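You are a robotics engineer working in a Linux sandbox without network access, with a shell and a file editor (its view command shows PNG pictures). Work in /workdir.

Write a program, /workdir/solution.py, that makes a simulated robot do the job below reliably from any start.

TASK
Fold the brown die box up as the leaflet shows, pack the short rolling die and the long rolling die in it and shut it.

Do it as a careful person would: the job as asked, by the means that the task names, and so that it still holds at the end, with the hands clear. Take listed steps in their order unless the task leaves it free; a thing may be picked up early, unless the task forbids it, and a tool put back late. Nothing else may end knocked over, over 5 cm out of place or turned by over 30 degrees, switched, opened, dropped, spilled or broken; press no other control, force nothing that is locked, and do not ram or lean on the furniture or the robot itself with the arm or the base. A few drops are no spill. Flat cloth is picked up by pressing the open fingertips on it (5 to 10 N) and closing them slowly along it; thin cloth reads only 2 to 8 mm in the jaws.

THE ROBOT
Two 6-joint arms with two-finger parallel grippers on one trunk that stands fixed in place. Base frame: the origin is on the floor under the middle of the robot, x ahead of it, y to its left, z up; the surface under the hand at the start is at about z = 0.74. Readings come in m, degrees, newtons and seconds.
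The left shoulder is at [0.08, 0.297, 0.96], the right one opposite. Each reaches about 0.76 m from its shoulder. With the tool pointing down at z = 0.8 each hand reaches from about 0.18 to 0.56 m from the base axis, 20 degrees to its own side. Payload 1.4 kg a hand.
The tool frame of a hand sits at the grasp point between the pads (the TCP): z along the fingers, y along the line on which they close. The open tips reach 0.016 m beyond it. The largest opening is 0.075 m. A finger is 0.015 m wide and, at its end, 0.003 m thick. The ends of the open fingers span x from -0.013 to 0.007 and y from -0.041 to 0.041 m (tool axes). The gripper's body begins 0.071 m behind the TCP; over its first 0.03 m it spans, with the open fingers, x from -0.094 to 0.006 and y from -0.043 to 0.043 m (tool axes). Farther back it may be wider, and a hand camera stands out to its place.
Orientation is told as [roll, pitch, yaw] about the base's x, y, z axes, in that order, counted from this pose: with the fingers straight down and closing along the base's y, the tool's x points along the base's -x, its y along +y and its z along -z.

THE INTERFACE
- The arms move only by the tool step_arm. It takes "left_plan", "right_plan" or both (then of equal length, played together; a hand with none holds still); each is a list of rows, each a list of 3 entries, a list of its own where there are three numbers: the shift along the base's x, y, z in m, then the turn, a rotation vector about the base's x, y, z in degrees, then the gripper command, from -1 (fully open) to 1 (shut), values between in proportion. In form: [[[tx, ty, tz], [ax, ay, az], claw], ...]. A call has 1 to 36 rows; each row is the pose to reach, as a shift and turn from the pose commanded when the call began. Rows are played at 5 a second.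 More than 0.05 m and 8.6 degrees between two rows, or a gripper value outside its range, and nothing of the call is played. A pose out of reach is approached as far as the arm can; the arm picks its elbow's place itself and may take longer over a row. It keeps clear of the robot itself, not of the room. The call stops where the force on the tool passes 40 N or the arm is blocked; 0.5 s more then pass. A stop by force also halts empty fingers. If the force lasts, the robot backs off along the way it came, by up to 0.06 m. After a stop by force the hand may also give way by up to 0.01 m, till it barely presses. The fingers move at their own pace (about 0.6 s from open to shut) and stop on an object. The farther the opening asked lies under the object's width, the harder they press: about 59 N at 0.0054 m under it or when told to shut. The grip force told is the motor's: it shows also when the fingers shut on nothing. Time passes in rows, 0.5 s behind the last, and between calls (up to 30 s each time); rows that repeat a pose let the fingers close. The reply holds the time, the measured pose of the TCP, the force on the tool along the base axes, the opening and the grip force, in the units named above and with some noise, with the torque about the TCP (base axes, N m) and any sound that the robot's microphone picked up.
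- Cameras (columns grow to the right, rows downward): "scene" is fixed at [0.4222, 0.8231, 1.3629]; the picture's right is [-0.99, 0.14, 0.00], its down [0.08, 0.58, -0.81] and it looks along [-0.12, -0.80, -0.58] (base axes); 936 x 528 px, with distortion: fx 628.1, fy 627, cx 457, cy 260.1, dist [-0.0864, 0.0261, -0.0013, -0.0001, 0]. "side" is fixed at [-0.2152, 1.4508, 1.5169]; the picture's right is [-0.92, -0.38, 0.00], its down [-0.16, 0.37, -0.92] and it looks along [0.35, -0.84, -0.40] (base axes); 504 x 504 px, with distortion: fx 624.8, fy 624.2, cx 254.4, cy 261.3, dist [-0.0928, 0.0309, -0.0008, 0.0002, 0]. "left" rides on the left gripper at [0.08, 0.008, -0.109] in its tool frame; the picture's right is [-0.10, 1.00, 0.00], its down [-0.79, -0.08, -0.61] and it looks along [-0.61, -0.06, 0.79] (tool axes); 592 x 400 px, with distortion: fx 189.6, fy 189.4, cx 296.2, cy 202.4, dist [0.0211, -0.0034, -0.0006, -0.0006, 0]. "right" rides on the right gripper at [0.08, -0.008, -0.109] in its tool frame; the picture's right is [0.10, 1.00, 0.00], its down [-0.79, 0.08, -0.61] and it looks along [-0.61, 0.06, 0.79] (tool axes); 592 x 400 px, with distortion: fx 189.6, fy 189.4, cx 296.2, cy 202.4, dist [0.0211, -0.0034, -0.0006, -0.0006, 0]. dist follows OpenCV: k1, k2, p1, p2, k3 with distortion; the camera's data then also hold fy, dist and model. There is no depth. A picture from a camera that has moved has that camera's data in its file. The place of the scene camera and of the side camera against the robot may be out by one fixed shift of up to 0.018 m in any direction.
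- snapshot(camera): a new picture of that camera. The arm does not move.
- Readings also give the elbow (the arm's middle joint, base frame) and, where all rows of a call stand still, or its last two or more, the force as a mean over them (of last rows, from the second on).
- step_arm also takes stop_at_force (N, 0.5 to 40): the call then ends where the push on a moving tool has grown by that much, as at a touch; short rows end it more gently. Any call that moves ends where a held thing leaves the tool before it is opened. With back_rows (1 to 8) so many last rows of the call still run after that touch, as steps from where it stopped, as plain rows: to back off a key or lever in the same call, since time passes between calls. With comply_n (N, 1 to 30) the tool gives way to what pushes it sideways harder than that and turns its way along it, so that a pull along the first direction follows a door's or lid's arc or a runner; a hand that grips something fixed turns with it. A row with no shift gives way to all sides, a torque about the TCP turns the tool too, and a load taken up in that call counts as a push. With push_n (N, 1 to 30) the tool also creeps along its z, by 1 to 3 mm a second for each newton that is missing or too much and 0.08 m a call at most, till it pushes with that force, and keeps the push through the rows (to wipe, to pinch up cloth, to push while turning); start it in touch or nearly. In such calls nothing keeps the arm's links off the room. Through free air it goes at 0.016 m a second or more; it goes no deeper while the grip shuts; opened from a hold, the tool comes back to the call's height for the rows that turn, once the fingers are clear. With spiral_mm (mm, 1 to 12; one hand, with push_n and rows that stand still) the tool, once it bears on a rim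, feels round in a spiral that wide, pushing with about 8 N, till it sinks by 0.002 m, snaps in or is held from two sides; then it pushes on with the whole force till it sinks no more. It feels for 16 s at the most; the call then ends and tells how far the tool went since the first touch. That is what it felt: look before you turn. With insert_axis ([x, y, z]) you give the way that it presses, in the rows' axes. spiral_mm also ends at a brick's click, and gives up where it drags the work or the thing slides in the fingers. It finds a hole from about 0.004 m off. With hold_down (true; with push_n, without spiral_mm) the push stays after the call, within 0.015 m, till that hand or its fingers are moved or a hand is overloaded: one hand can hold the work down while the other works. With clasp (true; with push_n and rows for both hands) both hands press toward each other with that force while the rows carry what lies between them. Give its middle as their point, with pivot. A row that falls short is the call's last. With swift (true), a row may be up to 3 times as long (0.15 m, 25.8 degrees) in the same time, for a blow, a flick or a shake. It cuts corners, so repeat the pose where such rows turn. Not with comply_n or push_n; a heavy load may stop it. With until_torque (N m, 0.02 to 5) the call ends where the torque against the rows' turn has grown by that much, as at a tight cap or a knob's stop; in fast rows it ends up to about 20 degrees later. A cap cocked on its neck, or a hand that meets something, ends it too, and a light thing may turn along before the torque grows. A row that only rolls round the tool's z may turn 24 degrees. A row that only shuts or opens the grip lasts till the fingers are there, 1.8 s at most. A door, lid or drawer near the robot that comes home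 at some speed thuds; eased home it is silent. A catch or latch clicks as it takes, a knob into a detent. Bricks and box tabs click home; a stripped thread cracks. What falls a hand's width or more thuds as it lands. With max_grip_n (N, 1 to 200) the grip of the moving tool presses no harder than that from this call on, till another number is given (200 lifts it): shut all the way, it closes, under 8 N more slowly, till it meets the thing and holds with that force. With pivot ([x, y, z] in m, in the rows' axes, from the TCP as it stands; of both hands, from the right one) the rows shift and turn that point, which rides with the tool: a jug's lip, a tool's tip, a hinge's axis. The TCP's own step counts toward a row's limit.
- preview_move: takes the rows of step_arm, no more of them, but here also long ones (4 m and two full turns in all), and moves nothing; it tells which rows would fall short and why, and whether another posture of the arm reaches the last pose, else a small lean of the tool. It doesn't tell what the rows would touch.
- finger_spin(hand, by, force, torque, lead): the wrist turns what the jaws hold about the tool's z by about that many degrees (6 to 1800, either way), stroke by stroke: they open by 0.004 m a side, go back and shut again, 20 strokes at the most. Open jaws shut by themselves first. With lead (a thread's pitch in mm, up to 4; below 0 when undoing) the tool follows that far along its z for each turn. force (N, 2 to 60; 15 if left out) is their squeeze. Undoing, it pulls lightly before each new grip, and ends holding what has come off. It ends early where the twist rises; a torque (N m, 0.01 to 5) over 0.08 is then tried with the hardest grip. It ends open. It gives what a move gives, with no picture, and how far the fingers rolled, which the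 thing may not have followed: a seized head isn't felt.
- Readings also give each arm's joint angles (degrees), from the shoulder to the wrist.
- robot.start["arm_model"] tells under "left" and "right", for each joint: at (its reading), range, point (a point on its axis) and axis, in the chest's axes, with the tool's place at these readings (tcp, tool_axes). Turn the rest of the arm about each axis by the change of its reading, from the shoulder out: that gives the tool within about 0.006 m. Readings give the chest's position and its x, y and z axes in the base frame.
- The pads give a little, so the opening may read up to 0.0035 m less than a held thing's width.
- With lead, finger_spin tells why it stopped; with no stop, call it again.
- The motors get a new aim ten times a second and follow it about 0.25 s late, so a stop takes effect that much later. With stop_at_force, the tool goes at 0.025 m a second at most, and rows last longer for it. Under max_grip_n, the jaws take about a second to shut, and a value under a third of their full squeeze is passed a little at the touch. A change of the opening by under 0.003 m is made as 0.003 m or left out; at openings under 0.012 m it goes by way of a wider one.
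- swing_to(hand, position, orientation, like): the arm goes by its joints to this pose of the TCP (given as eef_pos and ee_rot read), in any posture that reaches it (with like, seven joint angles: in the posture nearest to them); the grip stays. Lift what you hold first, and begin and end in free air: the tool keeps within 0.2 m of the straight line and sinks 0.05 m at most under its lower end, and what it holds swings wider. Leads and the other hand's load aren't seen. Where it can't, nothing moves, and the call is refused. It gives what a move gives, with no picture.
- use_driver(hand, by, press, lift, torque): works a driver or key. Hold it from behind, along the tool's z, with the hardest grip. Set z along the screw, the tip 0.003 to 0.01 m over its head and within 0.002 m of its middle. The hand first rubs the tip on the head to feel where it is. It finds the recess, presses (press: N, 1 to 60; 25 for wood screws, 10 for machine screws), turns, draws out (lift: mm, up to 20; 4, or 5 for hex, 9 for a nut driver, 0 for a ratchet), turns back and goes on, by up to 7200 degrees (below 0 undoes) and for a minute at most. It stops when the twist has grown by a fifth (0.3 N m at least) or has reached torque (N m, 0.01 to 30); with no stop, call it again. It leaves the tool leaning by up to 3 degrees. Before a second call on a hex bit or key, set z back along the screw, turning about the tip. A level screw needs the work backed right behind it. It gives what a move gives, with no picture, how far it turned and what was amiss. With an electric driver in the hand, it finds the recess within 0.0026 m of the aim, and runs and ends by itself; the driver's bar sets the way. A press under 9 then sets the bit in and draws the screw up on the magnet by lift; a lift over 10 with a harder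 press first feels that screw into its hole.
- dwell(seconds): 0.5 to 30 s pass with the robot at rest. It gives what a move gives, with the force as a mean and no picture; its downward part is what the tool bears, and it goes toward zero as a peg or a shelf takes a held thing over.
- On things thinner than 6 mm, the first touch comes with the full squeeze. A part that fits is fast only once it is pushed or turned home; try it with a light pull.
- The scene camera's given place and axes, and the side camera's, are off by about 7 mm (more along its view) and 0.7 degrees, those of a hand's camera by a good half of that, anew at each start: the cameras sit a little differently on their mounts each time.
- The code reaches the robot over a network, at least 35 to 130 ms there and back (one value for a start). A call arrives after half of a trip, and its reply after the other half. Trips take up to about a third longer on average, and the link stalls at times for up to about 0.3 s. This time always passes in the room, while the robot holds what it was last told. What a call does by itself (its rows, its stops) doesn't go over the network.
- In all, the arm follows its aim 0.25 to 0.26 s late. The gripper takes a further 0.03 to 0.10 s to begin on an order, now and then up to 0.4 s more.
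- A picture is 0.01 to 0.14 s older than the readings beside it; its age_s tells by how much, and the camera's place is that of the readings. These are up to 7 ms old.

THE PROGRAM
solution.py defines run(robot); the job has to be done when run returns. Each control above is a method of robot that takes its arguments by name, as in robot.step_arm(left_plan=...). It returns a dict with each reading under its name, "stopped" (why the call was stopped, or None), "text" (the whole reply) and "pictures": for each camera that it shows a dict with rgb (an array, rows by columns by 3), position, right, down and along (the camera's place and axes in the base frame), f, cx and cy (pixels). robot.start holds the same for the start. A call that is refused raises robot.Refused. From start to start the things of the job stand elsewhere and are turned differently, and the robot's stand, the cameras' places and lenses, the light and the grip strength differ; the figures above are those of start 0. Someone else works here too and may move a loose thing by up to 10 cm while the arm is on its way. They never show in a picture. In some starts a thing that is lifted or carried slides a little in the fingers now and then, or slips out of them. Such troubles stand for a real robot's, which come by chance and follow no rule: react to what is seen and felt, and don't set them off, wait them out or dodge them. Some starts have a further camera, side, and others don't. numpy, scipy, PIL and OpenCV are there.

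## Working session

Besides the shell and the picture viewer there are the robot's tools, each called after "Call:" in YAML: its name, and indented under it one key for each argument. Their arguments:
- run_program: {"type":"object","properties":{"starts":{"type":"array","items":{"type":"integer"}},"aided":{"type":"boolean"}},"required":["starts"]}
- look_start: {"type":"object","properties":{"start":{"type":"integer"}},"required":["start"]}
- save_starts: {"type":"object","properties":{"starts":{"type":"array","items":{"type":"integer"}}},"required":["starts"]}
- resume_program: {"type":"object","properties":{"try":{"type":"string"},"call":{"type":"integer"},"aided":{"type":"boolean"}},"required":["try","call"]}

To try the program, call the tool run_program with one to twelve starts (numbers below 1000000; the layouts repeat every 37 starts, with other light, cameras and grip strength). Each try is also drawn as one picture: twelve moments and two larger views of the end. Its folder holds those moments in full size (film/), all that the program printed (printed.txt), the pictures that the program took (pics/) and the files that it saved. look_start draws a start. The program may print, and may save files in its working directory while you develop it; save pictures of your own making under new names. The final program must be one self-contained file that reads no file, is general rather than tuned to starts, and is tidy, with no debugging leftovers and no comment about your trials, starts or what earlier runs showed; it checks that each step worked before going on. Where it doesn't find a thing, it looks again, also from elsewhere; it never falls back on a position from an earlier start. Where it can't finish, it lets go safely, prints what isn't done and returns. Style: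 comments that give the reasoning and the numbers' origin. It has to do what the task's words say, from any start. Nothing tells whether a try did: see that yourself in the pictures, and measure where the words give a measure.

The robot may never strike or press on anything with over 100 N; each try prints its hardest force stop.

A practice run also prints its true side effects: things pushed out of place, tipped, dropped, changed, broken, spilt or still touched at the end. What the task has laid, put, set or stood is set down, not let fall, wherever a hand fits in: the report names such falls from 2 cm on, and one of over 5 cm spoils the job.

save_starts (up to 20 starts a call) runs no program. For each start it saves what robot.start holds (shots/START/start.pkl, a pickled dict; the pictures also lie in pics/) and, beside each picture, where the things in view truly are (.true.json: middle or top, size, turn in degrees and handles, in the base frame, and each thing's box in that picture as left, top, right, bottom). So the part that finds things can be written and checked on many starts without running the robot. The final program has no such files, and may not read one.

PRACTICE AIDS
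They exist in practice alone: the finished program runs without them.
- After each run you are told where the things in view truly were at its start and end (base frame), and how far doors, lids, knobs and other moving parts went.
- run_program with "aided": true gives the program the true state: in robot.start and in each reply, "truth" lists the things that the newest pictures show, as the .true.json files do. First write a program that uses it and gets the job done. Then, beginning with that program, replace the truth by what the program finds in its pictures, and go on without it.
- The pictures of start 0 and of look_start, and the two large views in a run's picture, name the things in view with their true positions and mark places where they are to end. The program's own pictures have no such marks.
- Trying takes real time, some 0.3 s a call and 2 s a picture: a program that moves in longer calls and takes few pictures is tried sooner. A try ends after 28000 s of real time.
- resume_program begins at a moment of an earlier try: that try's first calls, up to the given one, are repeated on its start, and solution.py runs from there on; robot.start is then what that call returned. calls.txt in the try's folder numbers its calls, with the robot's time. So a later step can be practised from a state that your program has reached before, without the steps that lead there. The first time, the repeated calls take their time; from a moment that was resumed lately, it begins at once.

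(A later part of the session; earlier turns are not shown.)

```bash
cd /workdir && wc -l src/*.py && python3 sm.py 051
```

```text
   30 src/00_head.py
  393 src/10_base.py
  101 src/20_shapes.py
  236 src/30_sight.py
   77 src/40_eyes.py
  194 src/50_bench.py
  226 src/60_prepare.py
  288 src/70_fold.py
  130 src/80_job.py
  132 src/dev.py
 1807 total
051_start11 T66/4 c@58 lock87 B46/0 W91/91 B46/0/65 
   [16] the right hand does not reach [433.   5. 840.].  
   [16] the die has got into the box.  
   END [] B=88 Lid=93 Lw=90 Rw=90 Fl=87 @=390,-1,0,89,0 short=370,26,3,-1,0 long=405,-17,3,-1,0 
051_start14 T10/72 
   [8] the right hand does not reach [387. -76. 814.].  
   [8] the right hand does not reach [386. -76. 816.].  
   [8] the tabs have not clicked home.  
   [8] STOP the tabs have not clicked home  
051_start17 
   [2] the right hand holds 0.0 mm, not 28.  T67/5 c@58 lock88 B46/2 W90/91 B46/0/64 
   [15] the left hand does not reach [432.   5. 840.].  
   [15] the die has got into the box.  
   END [] B=88 Lid=94 Lw=90 Rw=90 Fl=86 @=388,-4,0,90,0 short=366,23,3,0,0 long=405,-18,3,0,0 
051_start21 <45 travel:2 out of reach> 
   [3] left hand out of reach, approached as far as the arm can.  <46 free:8 out of reach> 
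   [3] left hand out of reach, approached as far as the arm can  <47 rise:1 out of reach> 
   [3] left hand out of reach, approached as far as the arm can  <57 travel:2 out of reach> 
   [3] left hand out of reach, approached as far as the arm can.  <58 free:8 out of reach> 
   [3] left hand out of reach, approached as far as the arm can  <59 rise:1 out of reach> 
   [3] left hand out of reach, approached as far as the arm can  <69 travel:2 out of reach> 
   [3] left hand out of reach, approached as far as the arm can.  <70 free:8 out of reach> 
   [3] left hand out of reach, approached as far as the arm can  <71 rise:1 out of reach> 
   [3] left hand out of reach, approached as far as the arm can  <81 travel:2 out of reach> 
   [3] STOP left hand out of reach, approached as far as the arm can  
051_start24 T47/22 c@58 <188 raise_front:58 blocked> 
   [8] stopped in row 15 (right hand): the arm was blocked; the commanded pose is now the measure  <217 raise_front:58 blocked> 
   [8] stopped in row 15 (right hand): the arm was blocked; the commanded pose is now the measure  <242 raise_front:58 blocked> 
   [8] stopped in row 13 (right hand): the arm was blocked; the commanded pose is now the measure  <266 raise_front:58 force on> 
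   [8] the force on the tool passed its limit at 42 N (the readings are from after the stop); the  
051_start25 T66/5 c@58 lock83 B47/17 W90/91 B47/18/63 
   END [] B=88 Lid=94 Lw=89 Rw=91 Fl=86 @=392,-8,0,90,0 short=370,18,3,0,0 long=405,-24,3,0,0 
051_start26 T64/4 c@51 lock81 B46/1 W90/91 B46/0/65 
   END [] B=88 Lid=94 Lw=89 Rw=90 Fl=86 @=392,-4,0,89,0 short=369,22,3,0,0 long=405,-21,3,1,0 
051_start28 T66/5 c@51 lock81 B46/23 W91/92 B45/21/62 
   [16] the right hand holds 0.0 mm, not 28.  
   END [] B=88 Lid=93 Lw=90 Rw=91 Fl=87 @=387,-3,0,86,0 short=366,21,3,4,0 long=398,-21,3,-2,0 
051_start29 T66/5 c@51 lock81 B46/1 W91/91 B46/0/65 
   [15] the left hand does not reach [433.   2. 840.].  
   [15] the die has got into the box.  
   END [] B=88 Lid=94 Lw=90 Rw=91 Fl=86 @=391,-6,0,86,0 short=371,19,3,3,0 long=398,-21,3,0,0 
051_start32 T63/10 c@51 lock80 B46/1 W90/91 B46/0/65 
   END [] B=88 Lid=93 Lw=90 Rw=90 Fl=87 @=392,3,0,86,0 short=372,29,3,-2,0 long=405,-13,3,-3,0 
051_start35 T66/5 c@58 lock84 B46/1 W90/91 B46/0/65 
   END [] B=88 Lid=94 Lw=89 Rw=90 Fl=86 @=390,-4,0,89,0 short=368,23,3,0,0 long=403,-21,3,0,0 
051_start8 T64/8 
   [8] the right hand does not reach [385. -67. 817.].  
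   [8] the right hand does not reach [384. -67. 817.].  
   [8] the right hand does not reach [384. -67. 817.].  
   [8] STOP the right hand does not reach [384. -68. 817.]  
```

```bash
cd /workdir && cat src/00_head.py src/10_base.py
```

```text
"""Folds the die box from its flat blank, packs both rolling dies and shuts the lid.

Lengths are in mm, angles in degrees, forces in N. The arms are soft and their readings are off, so the flat
blank first serves as a target to calibrate them. From then on each move is an aim for the fingertips together
with the force that they are to exert. A model of the box is laid on new pictures before and after each fold;
a step that has not worked is tried again from what is then seen.
"""
import copy
import itertools
import re
from collections import namedtuple
from functools import partial

import cv2
import numpy as np
from scipy.ndimage import map_coordinates
from scipy.optimize import least_squares
from scipy.spatial.transform import Rotation

TABLE = 740.0
SIDE = {"left": 1, "right": -1}


class Trouble(Exception):
    """A step did not work."""


def expect(condition, otherwise):
    if not condition:
        raise Trouble(otherwise)
# ------------------------------------------------------------------ geometry

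def sin(a):
    return np.sin(np.radians(a))


def cos(a):
    return np.cos(np.radians(a))


def heading(v):
    return np.degrees(np.arctan2(v[1], v[0]))


def wrap(a):
    return (a + 180) % 360 - 180


def vec(*a):
    return np.array(a, float)


def apart(a, b):
    return np.linalg.norm(a.p - b.p)


def angle_between(a, b):
    return np.linalg.norm(rotvec(b.R @ a.R.T))


def turn(rotvec):
    return Rotation.from_rotvec(rotvec, degrees=True).as_matrix()


def rot(axis, a):
    c, s = cos(a), sin(a)
    return np.array({"x": [[1, 0, 0], [0, c, -s], [0, s, c]],
                     "y": [[c, 0, s], [0, 1, 0], [-s, 0, c]],
                     "z": [[c, -s, 0], [s, c, 0], [0, 0, 1]]}[axis])


def rotvec(R):
    return Rotation.from_matrix(R).as_rotvec(degrees=True)


def rpy(roll=0, pitch=0, yaw=0):
    """Tool axes for the robot's roll, pitch and yaw (all zero: fingers down)."""
    return rot("z", yaw) @ rot("y", pitch) @ rot("x", roll) @ np.diag([-1.0, 1, -1])


# An aim for one hand: the point midway between the fingertips, the tool axes,
# the opening, and the force that the fingers are to exert there.
Aim = namedtuple("Aim", "p R gap force")
TIP = vec(-3, 0, 16)    # that point in the tool frame
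OPEN = 75.0


class Pose:
    """An origin and axes in the room."""

    def __init__(self, p, R):
        self.p, self.R = p, R

    def world(self, local):
        return self.p + np.asarray(local, float) @ self.R.T

    def local(self, world):
        return (world - self.p) @ self.R

    def at(self, point, R=np.eye(3)):
        return Pose(self.world(point), self.R @ R)

    def aim(self, point, R, gap=0.0, finger=0, force=(0, 0, 0)):
        """Put the middle (finger 0) or the pad's end of one finger (+1, -1) at a local point."""
        R = self.R @ R
        return Aim(self.world(point) - R[:, 1] * finger * gap / 2, R, gap, self.R @ force)

    def ride(self, aim, other):
        """Where the aim gets to if it is fixed to this pose and the pose moves to the other."""
        return aim._replace(p=other.world(self.local(aim.p)), R=other.R @ self.R.T @ aim.R)


class Frame(Pose):
    """A place and heading on the table; z counts from the table top."""

    def __init__(self, x, y, yaw):
        super().__init__(vec(x, y, TABLE), rot("z", yaw))
        self.yaw = yaw

    def sub(self, u, v, yaw):
        return Frame(*self.world((u, v, 0))[:2], self.yaw + yaw)

    def toward(self, other, steps):
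        return [Frame(*(self.p + t * (other.p - self.p))[:2], self.yaw + t * wrap(other.yaw - self.yaw))
                for t in np.linspace(0, 1, steps)]


ROOM = Frame(0, 0, 0)


def up(aim, height):
    """The aim lifted, and without force."""
    return aim._replace(p=aim.p + vec(0, 0, height), force=np.zeros(3))


def drawn(aim, length):
    """The aim drawn back along the fingers, and without force."""
    return aim._replace(p=aim.p - length * aim.R[:, 2], force=np.zeros(3))


def swung(aim, pivot, rotation):
    R = turn(rotation)
    return aim._replace(p=pivot + R @ (aim.p - pivot), R=R @ aim.R)


def between(a, b, t):
    return Aim(a.p + t * (b.p - a.p), turn(t * rotvec(b.R @ a.R.T)) @ a.R,
               a.gap + t * (b.gap - a.gap), a.force + t * (b.force - a.force))


# ---------------------------------------------------------------------- arms

# Link lengths as robot.start["arm_model"] gives them.
BASE, SHOULDER, UPPER, FORE, WRIST = vec(60, 300, 960), 20, 264, vec(245, 0, 60), 74
HAND = vec(44, 0, 166.3)    # TCP from the wrist centre, tool axes
TRUNK = vec(160, 855)       # x of its front and z of its top, as the pictures show them
LIMITS = np.array([[-150, -88, 16, -88, -88, -118], [150, 118, 175, 88, 88, 118]], float)
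# Joint stiffness (N m / rad) and the lag that friction leaves (degrees), from
# comparing commands with readings.
STIFFNESS = vec(80, 80, 80, 10, 10, 10)
LAG = vec(0.4, 0.95, 0.65, 0.7, 0.6, 0.45)
# What lies behind the motors, from comparing readings with pictures of the blank: play in degrees,
# flex as a share of the motors' own give, and the wrist's sag under the hand's weight.
PLAY, FLEX = 0.09, 0.13


def sag(q):
    return vec(0, 0, 0, 0.75 * sin(q[1] + q[2] + q[3]), 0, 0)


def chain(side, q):
    """Points on the six joint axes, the axes, the TCP and the tool axes."""
    p, A = BASE * [1, side, 1], np.eye(3)
    points, axes = [], []
    links = vec(0, 0, 0), vec(SHOULDER, 0, 0), vec(0, 0, UPPER), FORE, vec(WRIST, 0, 0), vec(0, 0, 0)
    for link, axis, angle in zip(links, "zyyyzx", q - vec(0, 0, 90, 0, 0, 0)):
        p = p + A @ link
        points.append(p)
        axes.append(A[:, "xyz".index(axis)])
        A = A @ rot(axis, angle)
    R = A @ rot("y", 90)
    return np.array(points), np.array(axes), p + R @ HAND, R


def joints(side, tcp, R):
    """Joint angles for a pose, elbow up; beyond the reach the elbow comes out past its limits."""
    x, z = R[:, 0], R[:, 2]
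    w = tcp - R @ HAND - BASE * [1, side, 1]
    q1 = heading(w)
    out, across = rot("z", q1)[:, :2].T
    d = vec(z @ out, z[2])
    q5 = heading((np.hypot(*d), z @ across))
    d /= np.hypot(*d)
    r, h = vec(w @ out - SHOULDER, w[2]) - WRIST * d
    fore = np.linalg.norm(FORE)
    c = np.clip((r * r + h * h - UPPER ** 2 - fore ** 2) / (2 * UPPER * fore), -1, 1)
    bend = np.degrees(np.arccos(c))
    q2 = heading((h, r)) - heading((UPPER + fore * c, fore * sin(bend)))
    q3 = bend + heading(FORE[::2])
    q4 = wrap(90 - heading(d) - q2 - q3)
    x0 = np.cross(across, d[0] * out + vec(0, 0, d[1]))
    return vec(q1, q2, q3, q4, q5, heading((x0 @ x, np.cross(x0, x) @ z)))


class Arm:
    """One arm, with what is known of the gap between its readings and the truth."""

    def __init__(self, name, start):
        self.name, self.side = name, SIDE[name]
        self.zero = np.zeros(6)     # true joint angles less the read ones
        self.shift = np.zeros(3)    # of the whole arm
        self.nudge = np.zeros(3)    # what the last close look added to that shift
        self.read(start)
        self.stay()
        self.command = self.measured()
        self.lost = False           # whether a stop has left the commanded pose in doubt
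        self.base = BASE * [1, self.side, 1]
        self.rest = ROOM.aim((280, 370 * self.side, 200), rpy(0, 0, 20 * self.side), OPEN)
        self.lookout = ROOM.aim((360, 265 * self.side, 240), rpy(-28 * self.side, -5), OPEN)
        # The camera on the hand as it is told, in tool axes; the fingertips' error in its picture; its skew.
        picture = Picture(start["pictures"][name])
        self.mount = (picture.p - self.tcp) @ self.R, self.R.T @ picture.C
        self.tip_errors, self.skew = [], np.zeros(3)

    def measured(self):
        """The pose as it is read; the opening is one that keeps hold of whatever the hand grips."""
        return Aim(self.tcp, self.R, 0 if self.grip > 3 else min(self.gap, OPEN), np.zeros(3))

    def stay(self):
        """Aim at where the hand is, without force."""
        self.drift, self.give = np.zeros(6), np.zeros(6)
        self.q_aim, self.aim = self.q, self.where()._replace(gap=self.measured().gap)

    def read(self, reading):
        self.tcp = 1000 * np.array(reading[self.name + "_eef_pos"])
        self.R = rpy(*reading[self.name + "_ee_rot"])
        self.gap, self.grip = 1000 * reading[self.name + "_finger_gap"], reading[self.name + "_gripper_force"]
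        self.q = joints(self.side, self.tcp, self.R)

    def forward(self, q):
        _, _, p, R = chain(self.side, q + self.zero + sag(q))
        return p + self.shift + self.nudge + R @ TIP, R

    def renew(self):
        """After the calibration has changed, the same joint angles mean another aim."""
        self.aim = Aim(*self.forward(self.q_aim), self.aim.gap, self.aim.force)

    def settled(self, q):
        """Read joint angles, less the play and the flex that the motors do not see."""
        return q - PLAY * self.drift - FLEX * self.give

    def where(self):
        return Aim(*self.forward(self.settled(self.q)), min(self.gap, OPEN), np.zeros(3))

    def camera(self, q):
        p, R = self.forward(q)
        R = R @ turn(self.skew)
        error = np.median(self.tip_errors, axis=0) if self.tip_errors else 0
        return p + R @ (self.mount[0] + error - TIP), R @ self.mount[1]

    def inverse(self, aim, margin=0):
        q = joints(self.side, aim.p - self.shift - self.nudge - aim.R @ TIP, aim.R)
        q = q - self.zero - sag(q)
        return q if (q > LIMITS[0] + margin).all() and (q < LIMITS[1] - margin).all() else None

    def suits(self, aim, margin=6):
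        """Whether the aim is in reach with some degrees to spare, and keeps the camera, the wrist's motor
        and the gripper's body 30 mm off the trunk."""
        q = self.inverse(aim, margin)
        if q is None:
            return False
        points, axes, tcp, R = chain(self.side, q)
        parts = vec(tcp + R @ self.mount[0], points[4] + 68 * axes[4], tcp + R @ vec(-70, 0, -86))
        return (np.linalg.norm(np.maximum(parts[:, ::2] - TRUNK, 0), axis=1) - (22, 32, 45) > 30).all()

    def lead(self, aim):
        """The pose to command: each joint is led by its friction and by the give under the wanted force."""
        q = self.inverse(aim)
        self.drift = np.clip(self.drift + (q - self.q_aim) / 0.12, -1, 1)
        self.q_aim, self.aim = q, aim
        points, axes, _, _ = chain(self.side, q + self.zero)
        self.give = np.degrees(np.cross(axes, aim.p - self.shift - points) @ aim.force / 1000 / STIFFNESS)
        p, R = chain(self.side, q + self.drift * (LAG + PLAY) + (1 + FLEX) * self.give)[2:]
        return Aim(p, R, aim.gap, aim.force)

    def compliance(self, way):
        """How far the tips give this way, in mm for each newton."""
        points, axes, _, _ = chain(self.side, self.q + self.zero)
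        levers = np.cross(axes, self.aim.p - self.shift - points) @ way
        return (1 + FLEX) * (levers ** 2 / STIFFNESS).sum() / 1000

    def path(self, aims, step):
        """Rows along straight lines through the aims, at most `step` mm apart."""
        rows, a = [], self.aim
        for b in aims:
            n = max(apart(a, b) / step, angle_between(a, b) / min(7, step),
                    np.linalg.norm(b.force - a.force) / 2, abs(b.gap - a.gap) / (3 * step), 1)
            n = int(np.ceil(n - 0.01))
            rows += [between(a, b, (i + 1) / n) for i in range(n)]
            a = b
        return rows

    def raised(self, aim, height):
        """The aim lifted to at least this height; where the arm cannot stand so, the tool tips outward or inward."""
        p = vec(*aim.p[:2], max(aim.p[2], TABLE + height))
        across = rot("z", heading(p - self.base))[:, 1]
        for tip in sorted(range(-40, 60, 4), key=abs):
            high = Aim(p, turn(-tip * across) @ aim.R, aim.gap, np.zeros(3))
            if self.suits(high, 4):
                return high
        raise Trouble("the %s hand does not reach %s" % (self.name, p.round()))

    def route(self, goal, height):
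        """Rows to the goal: straight up to `height`, across joint by joint, so always in reach, and straight down."""
        rise, fall = ([self.raised(a, h) for h in np.linspace(a.p[2] - TABLE, height, 5)] for a in (self.aim, goal))
        q0, q1 = self.inverse(rise[-1]), self.inverse(fall[-1])
        n = int(max(apart(rise[-1], fall[-1]) / 35, np.linalg.norm(q1 - q0) / 7)) + 1
        across = [self.raised(Aim(*self.forward(q0 + t * (q1 - q0)), goal.gap, None), height)
                  for t in np.arange(1, n + 1) / n]
        ends = [aims[1:] if aims[0].p[2] < TABLE + height else [] for aims in (rise, fall)]
        return self.path(ends[0] + across + ends[1][-2::-1] + [goal], 40)


class Robot:
    """The two arms behind the robot's calls."""

    def __init__(self, link):
        self.link = link
        self.left, self.right = Arm("left", link.start), Arm("right", link.start)
        self.arms = self.left, self.right
        self.reply, self.heard = link.start, ""

    def other(self, arm):
        return self.left if arm is self.right else self.right

    def call(self, control, **arguments):
        try:
            self.reply = getattr(self.link, control)(**arguments)
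        except self.link.Refused as refusal:
            raise Trouble(refusal) from refusal
        for arm in self.arms:
            arm.read(self.reply)
        self.heard += str(self.reply.get("heard") or "")

    def play(self, rows, **options):
        """Play the rows of one arm or of both; the shorter list rests on its last row."""
        for arm, aims in rows.items():
            for aim in aims:
                expect(arm.inverse(aim) is not None, "the %s hand does not reach %s" % (arm.name, aim.p.round()))
        todo = [[arm.lead(rows[arm][min(i, len(rows[arm]) - 1)]) if arm in rows else arm.command for arm in self.arms]
                for i in range(max(map(len, rows.values())))]
        try:
            while todo:
                # A row may be 50 mm and 8.6 degrees long, and a call 36 rows.
                steps = [[arm.command for arm in self.arms]]
                for row in todo:
                    pairs = list(zip(steps[-1], row))
                    n = 1 + int(max(max(apart(a, b) / 49, angle_between(a, b) / 8.5) for a, b in pairs))
                    steps += [[between(a, b, k / n) for a, b in pairs] for k in range(1, n)] + [row]
                plans = {arm: poses for arm, poses in zip(self.arms, zip(*steps[1:37]))
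                         if arm in rows or apart(poses[-1], arm.command) > 0.01}
                todo = steps[1 + self.send(plans, options):]
        except Trouble:
            for arm in self.arms:
                if arm in rows or arm.lost:
                    arm.stay()
            raise

    def send(self, plans, options):
        """Gives the number of rows that are done."""
        before = [arm.measured() for arm in self.arms]
        self.call("step_arm", **options, **{
            arm.name + "_plan": [[((p - arm.command.p) / 1000).tolist(), rotvec(R @ arm.command.R.T).tolist(),
                                  float(np.clip(1 - 2 * gap / OPEN, -1, 1))] for p, R, gap, _ in poses]
            for arm, poses in plans.items()})
        stop = self.reply["stopped"] or next((key for key in self.reply if "out of reach" in key), None)
        if not stop:
            for arm, poses in plans.items():
                arm.command = poses[-1]
            return len(poses)
        # A stop sets each hand's commanded pose to where the hand was then, which is known only for one at rest.
        for arm, pose in zip(self.arms, before):
            arm.command, arm.lost = arm.measured() if arm in plans else pose, True
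        # Springy card passes for a thing that is held and lost. Where a grip matters, it is checked afterward.
        row = re.search(r"row (\d+).*left the tool", stop)
        expect(row, stop)
        return max(int(row.group(1)) - 1, 1)

    def move(self, *moves, step=25, **options):
        """moves: (arm, aim, aim, ...) for one arm or for both."""
        self.play({arm: arm.path(aims, step) for arm, *aims in moves}, **options)

    def travel(self, *moves, height=90):
        """moves: (arm, goal) for one arm or for both."""
        self.play({arm: arm.route(goal, height) for arm, goal in moves})
        for arm, _ in moves:
            # A quick move may overshoot; the next one is led from where the joints have stuck.
            arm.q_aim = arm.settled(arm.q)

    def regain(self, arm):
        """Rows count from the commanded pose, which a stop leaves unknown; a swing sets it anew."""
        position, orientation = vec(300, 370 * arm.side, TABLE + 220), [0, 0, 20 * arm.side]
        self.call("swing_to", hand=arm.name, position=(position / 1000).tolist(), orientation=orientation,
                  like=list(self.link.start[arm.name + "_joint angles"]))
        arm.stay()
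        arm.command, arm.lost = arm.measured()._replace(p=position, R=rpy(*orientation)), False

    def strive(self, *moves, tries=3):
        """moves: (arm, aim, way, least, most). The arms are soft, so each one's push along its way is raised or
        eased, between least and most newtons, until its tips are at the aim. Gives how far each falls short."""
        pushes = [(arm.aim.force - aim.force) @ way for arm, aim, way, _, _ in moves]
        for _ in range(tries):
            pushes = [np.clip(push, *move[3:]) for push, move in zip(pushes, moves)]
            self.move(*[(arm, aim._replace(force=aim.force + push * way))
                        for push, (arm, aim, way, _, _) in zip(pushes, moves)], step=6)
            short = [(aim.p - arm.where().p) @ way for arm, aim, way, _, _ in moves]
            if max(map(abs, short)) < 1.5:
                break
            pushes = [push + miss / arm.compliance(way) for push, miss, (arm, _, way, _, _) in zip(pushes, short, moves)]
        return short

    def wait(self, seconds):
        self.call("dwell", seconds=seconds)
```

```bash
cd /workdir && cat src/70_fold.py
```

```text
# ------------------------------------------------------------------- folding

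# A crease springs back to about 0.6 of the angle that it is held at, and takes some 2.5 s to set. So a panel
# that is to stand at 90 degrees is folded to about 150 and held there. A wall's crease resists with 0.2 N m.

class Folding(Preparing):
    """The leaflet's steps. Most are worked in the bench's y-z plane, where `spoke` gives a panel's way."""

    def fold_up(self, arm, hold, name, foot, length, end, lever, torque, tilt, seconds):
        """Fold a flat panel up from this arm's side while the other hand presses at `hold()`. Its crease lies `foot`
        from the middle of the base. It is held at the angle `end` for some seconds, by a push at `lever` from the
        crease that makes that torque (N mm), with the tool at that tilt."""
        k, holder, r = arm.side, self.other(arm), length - 1

        def edge(angle, r, inward=0.0, lift=0.0, gap=32):
            """The outer finger's pad against the cut edge."""
            return self.bench.aim(vec(0, k * foot, 0) + r * spoke(k, angle), rpy(-12 * k), gap, k,
                                  lift * spoke(k, angle + 90) - inward * spoke(k, angle))

        def behind(angle, share=0.0, out=0):
            """Shut fingertips on the outer face, with a share of the torque."""
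            r = np.interp(angle, [30, 85], [43, lever]) + out
            point = vec(0, k * (foot + 4 * sin(angle)), CARD / 2 - 2 * cos(angle)) + r * spoke(k, angle)
            return self.bench.aim(point, rpy(-k * np.interp(angle, [30, 90], [40, tilt])),
                                  force=share * torque / r * spoke(k, angle + 90))

        def braced(push):
            """The holding hand takes up what friction on the table may not."""
            return held._replace(force=held.force + self.bench.R @ vec(0, k * max(push - 5.5, 0), 0))

        self.approach(lambda: [(holder, up(hold(), 80)), (arm, up(edge(0, r + 40, gap=OPEN), 80))], bent=[name])
        self.press(holder, hold())
        held = holder.aim
        for _ in range(4):
            if self.angle(name) > 12:
                break
            # No finger gets under card that lies flat. But a pad that is pressed against the edge with 10 N lifts
            # it by friction. The tip first feels for the table, so that it meets the edge at its full height.
            # If the edge slips off, it stays raised a little, and that gives the next go a better hold.
            self.move((arm, up(edge(0, r + 13), 20)))
            self.move((arm, edge(0, r + 12), edge(0, r + 12, 1, -4), edge(0, r, 3.5, -3), edge(0, r, 10, -2)),
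                      (holder, braced(10)), step=4)
            self.move((arm, *[edge(a, r, np.interp(a, [25, 52], [10, 5.3]), min(4, 0.21 * a))
                              for a in np.linspace(0, 45 + 7 * (name == "top"), 14)[1:]]), step=8)
            self.wait(4)
            self.move((arm, edge(34, r, 2), up(edge(0, r + 13), 30), up(edge(0, r + 17, gap=0), 33)), (holder, held), step=6)
            self.note({name: 22})
            self.look(arm, bent=[name])
        expect(self.angle(name) > 12, "the card does not come off the table")
        self.move((arm, up(behind(4, out=r - 27), 25)))
        self.move((arm, behind(4, out=r - 29), behind(5), *[behind(a, (a - 8) / 32) for a in np.linspace(8, 40, 5)]), step=6)
        self.move((arm, *[behind(a, 1) for a in np.arange(end, 40, -6)[::-1]]), (holder, braced(torque / lever)), step=6)
        self.wait(seconds)
        rest = 0.56 * end
        self.move((arm, *[behind(a, np.interp(a, [rest + 6, end], [0, 0.85])) for a in np.linspace(end - 5, rest - 16, 8)],
                   up(behind(rest - 24, out=20), 40)), (holder, held), step=8)
        self.note({name: rest})
        self.release()
        self.look(arm, holder, bent=[name])
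        expect(self.angle(name) > rest - 11, "it springs back to %.0f degrees" % self.angle(name))

    def fold_side(self, arm):
        """A side stops at 142 degrees, where its ears meet the front and back walls."""
        name = SIDES[int(arm.side * cos(self.box.state["yaw"]) < 0)]
        self.fold_up(arm, lambda: self.pressing(0, -30 * arm.side, rpy(25 * arm.side)), name,
                     foot=HALF_V, length=WALL, end=148, lever=43, torque=150, tilt=25, seconds=8)

    def swivel(self):
        """Turn the tray by one of its sides, so that the front wall lies under the right hand."""
        for _ in range(3):
            swing = wrap(BENCH.yaw - self.box.state["yaw"])
            if apart(self.box.frame, BENCH) < 20 and abs(swing) < 8:
                return
            arm = self.right if swing > 20 else self.left
            self.release()
            self.withdraw(self.other(arm))
            self.clamp_side(arm)
            self.carry(BENCH)
            self.release()
            self.look(arm, bent=SIDES)
        raise Trouble("the tray does not get to the bench")

    def hold_tray(self):
        """The left hand presses the tray down, leaning away from the front wall."""
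        def hold(y):
            return self.pressing(-20, y, rpy(-25))

        if self.holder is None:
            self.approach(lambda: [(self.left, up(hold(60), 110))], bent=SIDES)
            self.move((self.left, up(hold(25), 70)))
            self.press(self.left, hold(25))

    def fold_ears(self, arm):
        """The right hand folds the front ears, the left one the back ears."""
        k, end = arm.side, "front" if arm is self.right else "back"
        ears = {1: "right %s ear" % end, -1: "left %s ear" % end}     # the far one and the near one

        def view():
            return [(arm, self.bench.aim((0, 90 * k, 120), rpy(0, -30, -90 * k), OPEN))]

        if arm is self.right:
            self.swivel()
            self.withdraw(*[arm] * (self.holder is None))
            self.hold_tray()
        else:
            self.clamp_front()
            self.carry(STANDS["ears"])
        self.approach(view, bent=[*ears.values()])
        for far, name in ears.items():
            if self.angle(name) < 72:
                self.fold_ear(arm, far)
                self.note({name: 86})
        self.approach(view, bent=[*ears.values()])
        expect(min(map(self.angle, ears.values())) > 72, "a %s ear is not folded in" % end)

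    def fold_ear(self, arm, far):
        """One finger sweeps the ear round its upright crease. It starts low, with its tip leading, or it would tip
        the side over and jam the ear on the wall below. Toward the end the other finger backs the side."""
        k = arm.side
        foot = self.bench.at((far * HALF_V, k * WALL, CARD / 2), rot("y", far * (90 - self.angle(SIDES[int(far > 0)]))))

        def at(angle, push=0.0, above=0):
            along, outward = vec(-far * sin(angle), k * cos(angle), 0), vec(far * cos(angle), k * sin(angle), 0)
            r, height, tilt = (np.interp(angle, [40, 70], ends) for ends in ((42, 36), (18, 28), (9, 0)))
            point = r * along + 1.5 * outward + vec(far * np.interp(angle, [70, 110], [6, 0]), 5.4 * k, height + above)
            return foot.aim(point, rot("y", far * tilt) @ rpy(0, -40, -90 * k),
                            np.interp(angle, [40, 70, 95, 125], [0, 50, 50, 1.5 - far * point[0]]), -k * far,
                            -push * outward * vec(np.interp(angle, [95, 125], [1, 0]), 1, 0))

        self.travel((arm, at(-25, above=60)), height=75)
        self.move((arm, at(-25), *[at(a, np.interp(a, [0, 20, 90], [0, 3, 2])) for a in np.linspace(-15, 152, 24)]), step=6)
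        self.wait(6)
        self.move((arm, *[at(a) for a in np.linspace(142, 70, 8)], *[up(drawn(at(70), 8), h) for h in (0, 45)]), step=8)

    def curl_front(self):
        """Break in the crease at the top of the front wall while the left hand holds that wall on the table, from
        between the ears. Once the wall stands, a push on a straight inner wall would only bend both over.
        The next crease is only 7 mm further on, so the push has to come close, or that one may give instead."""
        self.swivel()
        self.withdraw(self.right)
        self.release()
        self.fold_up(self.right, lambda: self.pressing(0, -HALF_U - 18, rpy(0, -43, -90), 15), "top",
                     foot=HALF_U + WALL, length=56, end=120, lever=17, torque=190, tilt=45, seconds=6)

    def raise_front(self):
        """Raise the front wall against the ears, roll the inner wall over them and pinch its tabs into their slots."""
        arm, foot = self.right, vec(-5, -HALF_U, CARD / 2)

        def on_inner(front, curl, r, face=1):
            """A point on the inner wall's outer face, with the front wall raised and the two creases at its top
            curled by so much together. The first of them takes most of the curl."""
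            return (foot + WALL * spoke(-1, front) + 6.8 * spoke(-1, front + min(0.85 * curl, 90))
                    + r * spoke(-1, front + curl) + face * CARD / 2 * spoke(-1, front + curl - 90))

        def astride(front, curl, gap=0, r=27):
            return self.bench.aim(on_inner(front, curl, r, 0), rpy(90 - front - curl), gap)

        def outer_pad(point, tilt, gap, force=(0, 0, 0)):
            return self.bench.aim(point, rpy(tilt), gap, -1, force)

        self.swivel()
        self.approach(lambda: [(arm, outer_pad(foot + vec(0, -110, 110), 20, OPEN))], height=110, bent=[("front", "top")])
        self.hold_tray()
        if self.angle("front") < 12:
            # By the inner wall it is lifted far enough to stay off the table; then a finger goes under it.
            curl = self.angle("top")
            self.clamp(arm, astride(0, curl, 35, 70), astride(0, curl, 35), step=10)
            self.move((arm, *[astride(a, curl - 0.2 * a)._replace(force=self.bench.R @ (2.5 * spoke(-1, a + 100)))
                              for a in np.linspace(5, 58, 10)]), step=6)
            self.wait(4)
            self.move((arm, astride(45, curl - 5), astride(34, curl), astride(34, curl, 45),
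                       outer_pad(foot + 75 * spoke(-1, 38), 20, 50)), step=8)
        self.move((arm, outer_pad(foot + 75 * spoke(-1, 14), 40, 45),
                   *[outer_pad(foot + 44 * spoke(-1, a) + 2 * spoke(-1, a - 90), np.interp(a, [60, 87], [40, 56]),
                               np.interp(a, [20, 50], [40, 73]), np.interp(a, [20, 45], [0, 4]) * spoke(-1, a + 90))
                     for a in np.linspace(16, 87, 12)]), step=6)

        def roll(curl):
            """The inner finger comes over the inner wall's edge and draws it down; the outer one stays on the
            front wall, no higher than 38 mm."""
            point = on_inner(89, curl, np.interp(curl, [45, 100], [32, 39]))
            width = point[1] + HALF_U + 2
            tilt = max(0, heading((width, point[2] - 38)))
            force = 0, np.interp(curl, [60, 100], [2.5, 1.5]), -np.interp(curl, [55, 70, 90, 120, 140], [0, 5, 8, 8, 5])
            return self.bench.aim(point, rpy(tilt), width / cos(tilt), 1, force)

        def pinch(height, gap, lift=0.0, push=0.0):
            return outer_pad(foot + vec(0, -2, height), 0, gap, (0, push, lift))

        self.move((arm, *[roll(curl) for curl in np.linspace(42, 140, 18)]), step=5)
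        # The tabs find their slots when the wall is pinched near its foot and not pressed down.
        self.heard = ""
        self.move((arm, pinch(14.5, 34, -4, 1.5), pinch(8.5, 24, -6), pinch(3.5, 22, -9), pinch(5.5, 22),
                   pinch(6.5, 14, 1), pinch(6.5, 0, 1), pinch(6.5, 0, 1)), step=4)
        self.wait(1)
        self.move((arm, pinch(6.5, 15), pinch(6.5, 15)), max_grip_n=8)
        for grip in 14, 20, 26:
            if self.heard.count("click") >= 2:
                break
            # Under a light grip the pads slide down the wall, and the inner one drags the tabs home.
            self.move((arm, pinch(30, 16)), step=6)
            self.move((arm, *[pinch(30, 0)] * 4), max_grip_n=grip)
            self.move((arm, pinch(30, 0, -14), pinch(6.5, 0, -24)), step=3)
            self.move((arm, pinch(6.5, 0), pinch(6.5, 15), pinch(6.5, 15)), step=6, max_grip_n=8)
        self.move((arm, pinch(6.5, 30), pinch(78, 30)), step=8, max_grip_n=200)
        self.note({"front": 90, "top": 84, "inner": 96, "left front ear": 90, "right front ear": 90,
                   "left side": 89, "right side": 89})
        expect(self.heard.count("click") >= 2, "the tabs have not clicked home")

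    def behind_back(self, angle, r, push=0.0, tilt=56):
        """Shut fingertips on the outside of the back wall, or of what hangs on it."""
        point = vec(-5, HALF_U, CARD / 2) + r * spoke(1, angle) + 3 * spoke(1, angle - 90)
        return self.bench.aim(point, rpy(-tilt), force=push * spoke(1, angle + 90))

    def raise_back(self):
        """The back wall stands up against its ears, and springs half way back. Only a push near its foot
        bends its own crease rather than the lid's."""
        arm, at = self.left, self.behind_back
        self.clamp_front()
        self.carry(STANDS["back"])
        self.approach(lambda: [(arm, up(at(3, 235), 60))], height=self.overhead(), bent=[("back", "lid")])
        # The right hand tips the box, so that a finger gets under.
        level = self.right.aim
        self.move((self.right, swung(level, self.bench.world((0, -58, 0)), 7 * self.bench.R[:, 0])), (arm, at(3, 225)), step=6)
        if self.angle("back") + self.angle("lid") + self.angle("flap") < 35:
            # The fingertips lift the flap over the gripper's body and go down again to the wall, whichever of the
            # two creases has given.
            self.move((arm, at(3, 178), at(14, 175, 1), at(30, 175, 1, 62), at(45, 160, 1.3, 72), at(61, 118, 1.7, 72),
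                       at(52, 89, 1, 70), at(36, 68, 0, 63), at(24, 50)), step=12)
        else:
            self.move((arm, at(8, 110), at(12, 62), at(24, 50)), step=10)
        self.move((arm, at(35, 47, 3), at(45, 45, 4), *[at(a, 45, 5) for a in (55, 65, 75, 82, 88)]),
                  (self.right, level, level._replace(force=level.force + 3 * self.bench.R[:, 1])), step=6)
        self.wait(7)
        self.move((arm, at(75, 45, 3), at(55, 45), at(30, 60), at(20, 120), at(25, 230)), (self.right, level), step=14)
        self.note({"back": 45, "lid": 25})
        self.approach(lambda: [(arm, arm.lookout)], bent=[("back", "lid")])
        expect(self.angle("back") > 32, "the back wall stands at only %.0f degrees" % self.angle("back"))

    def fold_wing(self, side):
        """The left hand clamps the wing from the flap's end and rolls it over."""
        arm, k, name = self.left, SIDE[side], side + " wing"

        def at(angle, gap=0, out=0, low=0.0, w=0):
            """`low` straightens the lid, so that the wrist can roll far enough."""
            box = self.box.but({name: angle, "back": np.interp(low, [0, 1], [self.angle("back"), 42]),
                                "lid": np.interp(low, [0, 1], [self.angle("lid"), 6])})
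            return drawn(box.grip(name, (174, 97 * k, w), 180 + 20 * k, k, gap), out)

        self.clamp_front()
        self.carry(STANDS[name])
        self.approach(lambda: [(arm, at(32, 55, 55, w=-10))], height=200, bent=[("back", "lid"), name])
        start = max(32, self.angle(name))
        self.move((arm, at(start, 55, 55, w=-10), at(start, 55, w=-10)), step=12)
        self.clamp(arm, at(start))
        # At 154 degrees the finger is wedged between wing and lid. A wing has to end at 87 or more to get
        # past the box's side, so it is given the time to set fully.
        self.move((arm, *[at(a, low=(a - start) / 50) for a in np.linspace(start + 8, 154, 11)]), step=10)
        self.wait(13)
        self.check_grip(arm)
        self.move((arm, *[at(a, low=1) for a in np.linspace(144, 92, 5)], at(92, 30, low=1), at(92, 30, 70, 1)), step=10)
        self.note({name: 90, "back": 40, "lid": 12})
        self.look(arm, bent=[("back", "lid"), name])
        expect(self.angle(name) > 78, "the %s stands at only %.0f degrees" % (name, self.angle(name)))

    def fold_flap(self):
        """The left hand clamps the flap by its end. To roll it over, the wrist needs the lid brought low."""
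        arm = self.left

        def at(back, lid, flap, gap=0, out=0):
            return self.box.but({"back": back, "lid": lid, "flap": flap}).grip("flap", (232 + out, 0, 0), 180, -1, gap)

        def angles():
            return self.angle("back"), self.angle("lid"), self.angle("flap")

        self.clamp_front()
        self.carry(STANDS["flap"])
        self.approach(lambda: [(arm, at(*angles(), OPEN, 60))], height=220, bent=[("back", "lid"), "flap"])
        back, lid, flap = angles()
        self.clamp(arm, at(back, lid, flap, 40, 60), at(back, lid, flap, 40))
        self.move((arm, *[at(np.interp(t, [0, 0.77], [back, 2]), np.interp(t, [0, 0.77], [lid, 12]),
                             flap + t * (110 - flap)) for t in np.linspace(0.1, 1, 10)]), step=10)
        self.wait(5)
        self.check_grip(arm)
        self.move((arm, at(16, 16, 64), at(16, 16, 64, 30), at(16, 16, 64, 30, 50)), step=10)
        self.note({"back": 16, "lid": 16, "flap": 64})
        self.look(arm, bent=[("back", "lid"), "flap"])
        expect(self.angle("flap") > 48, "the flap stands at only %.0f degrees" % self.angle("flap"))
```

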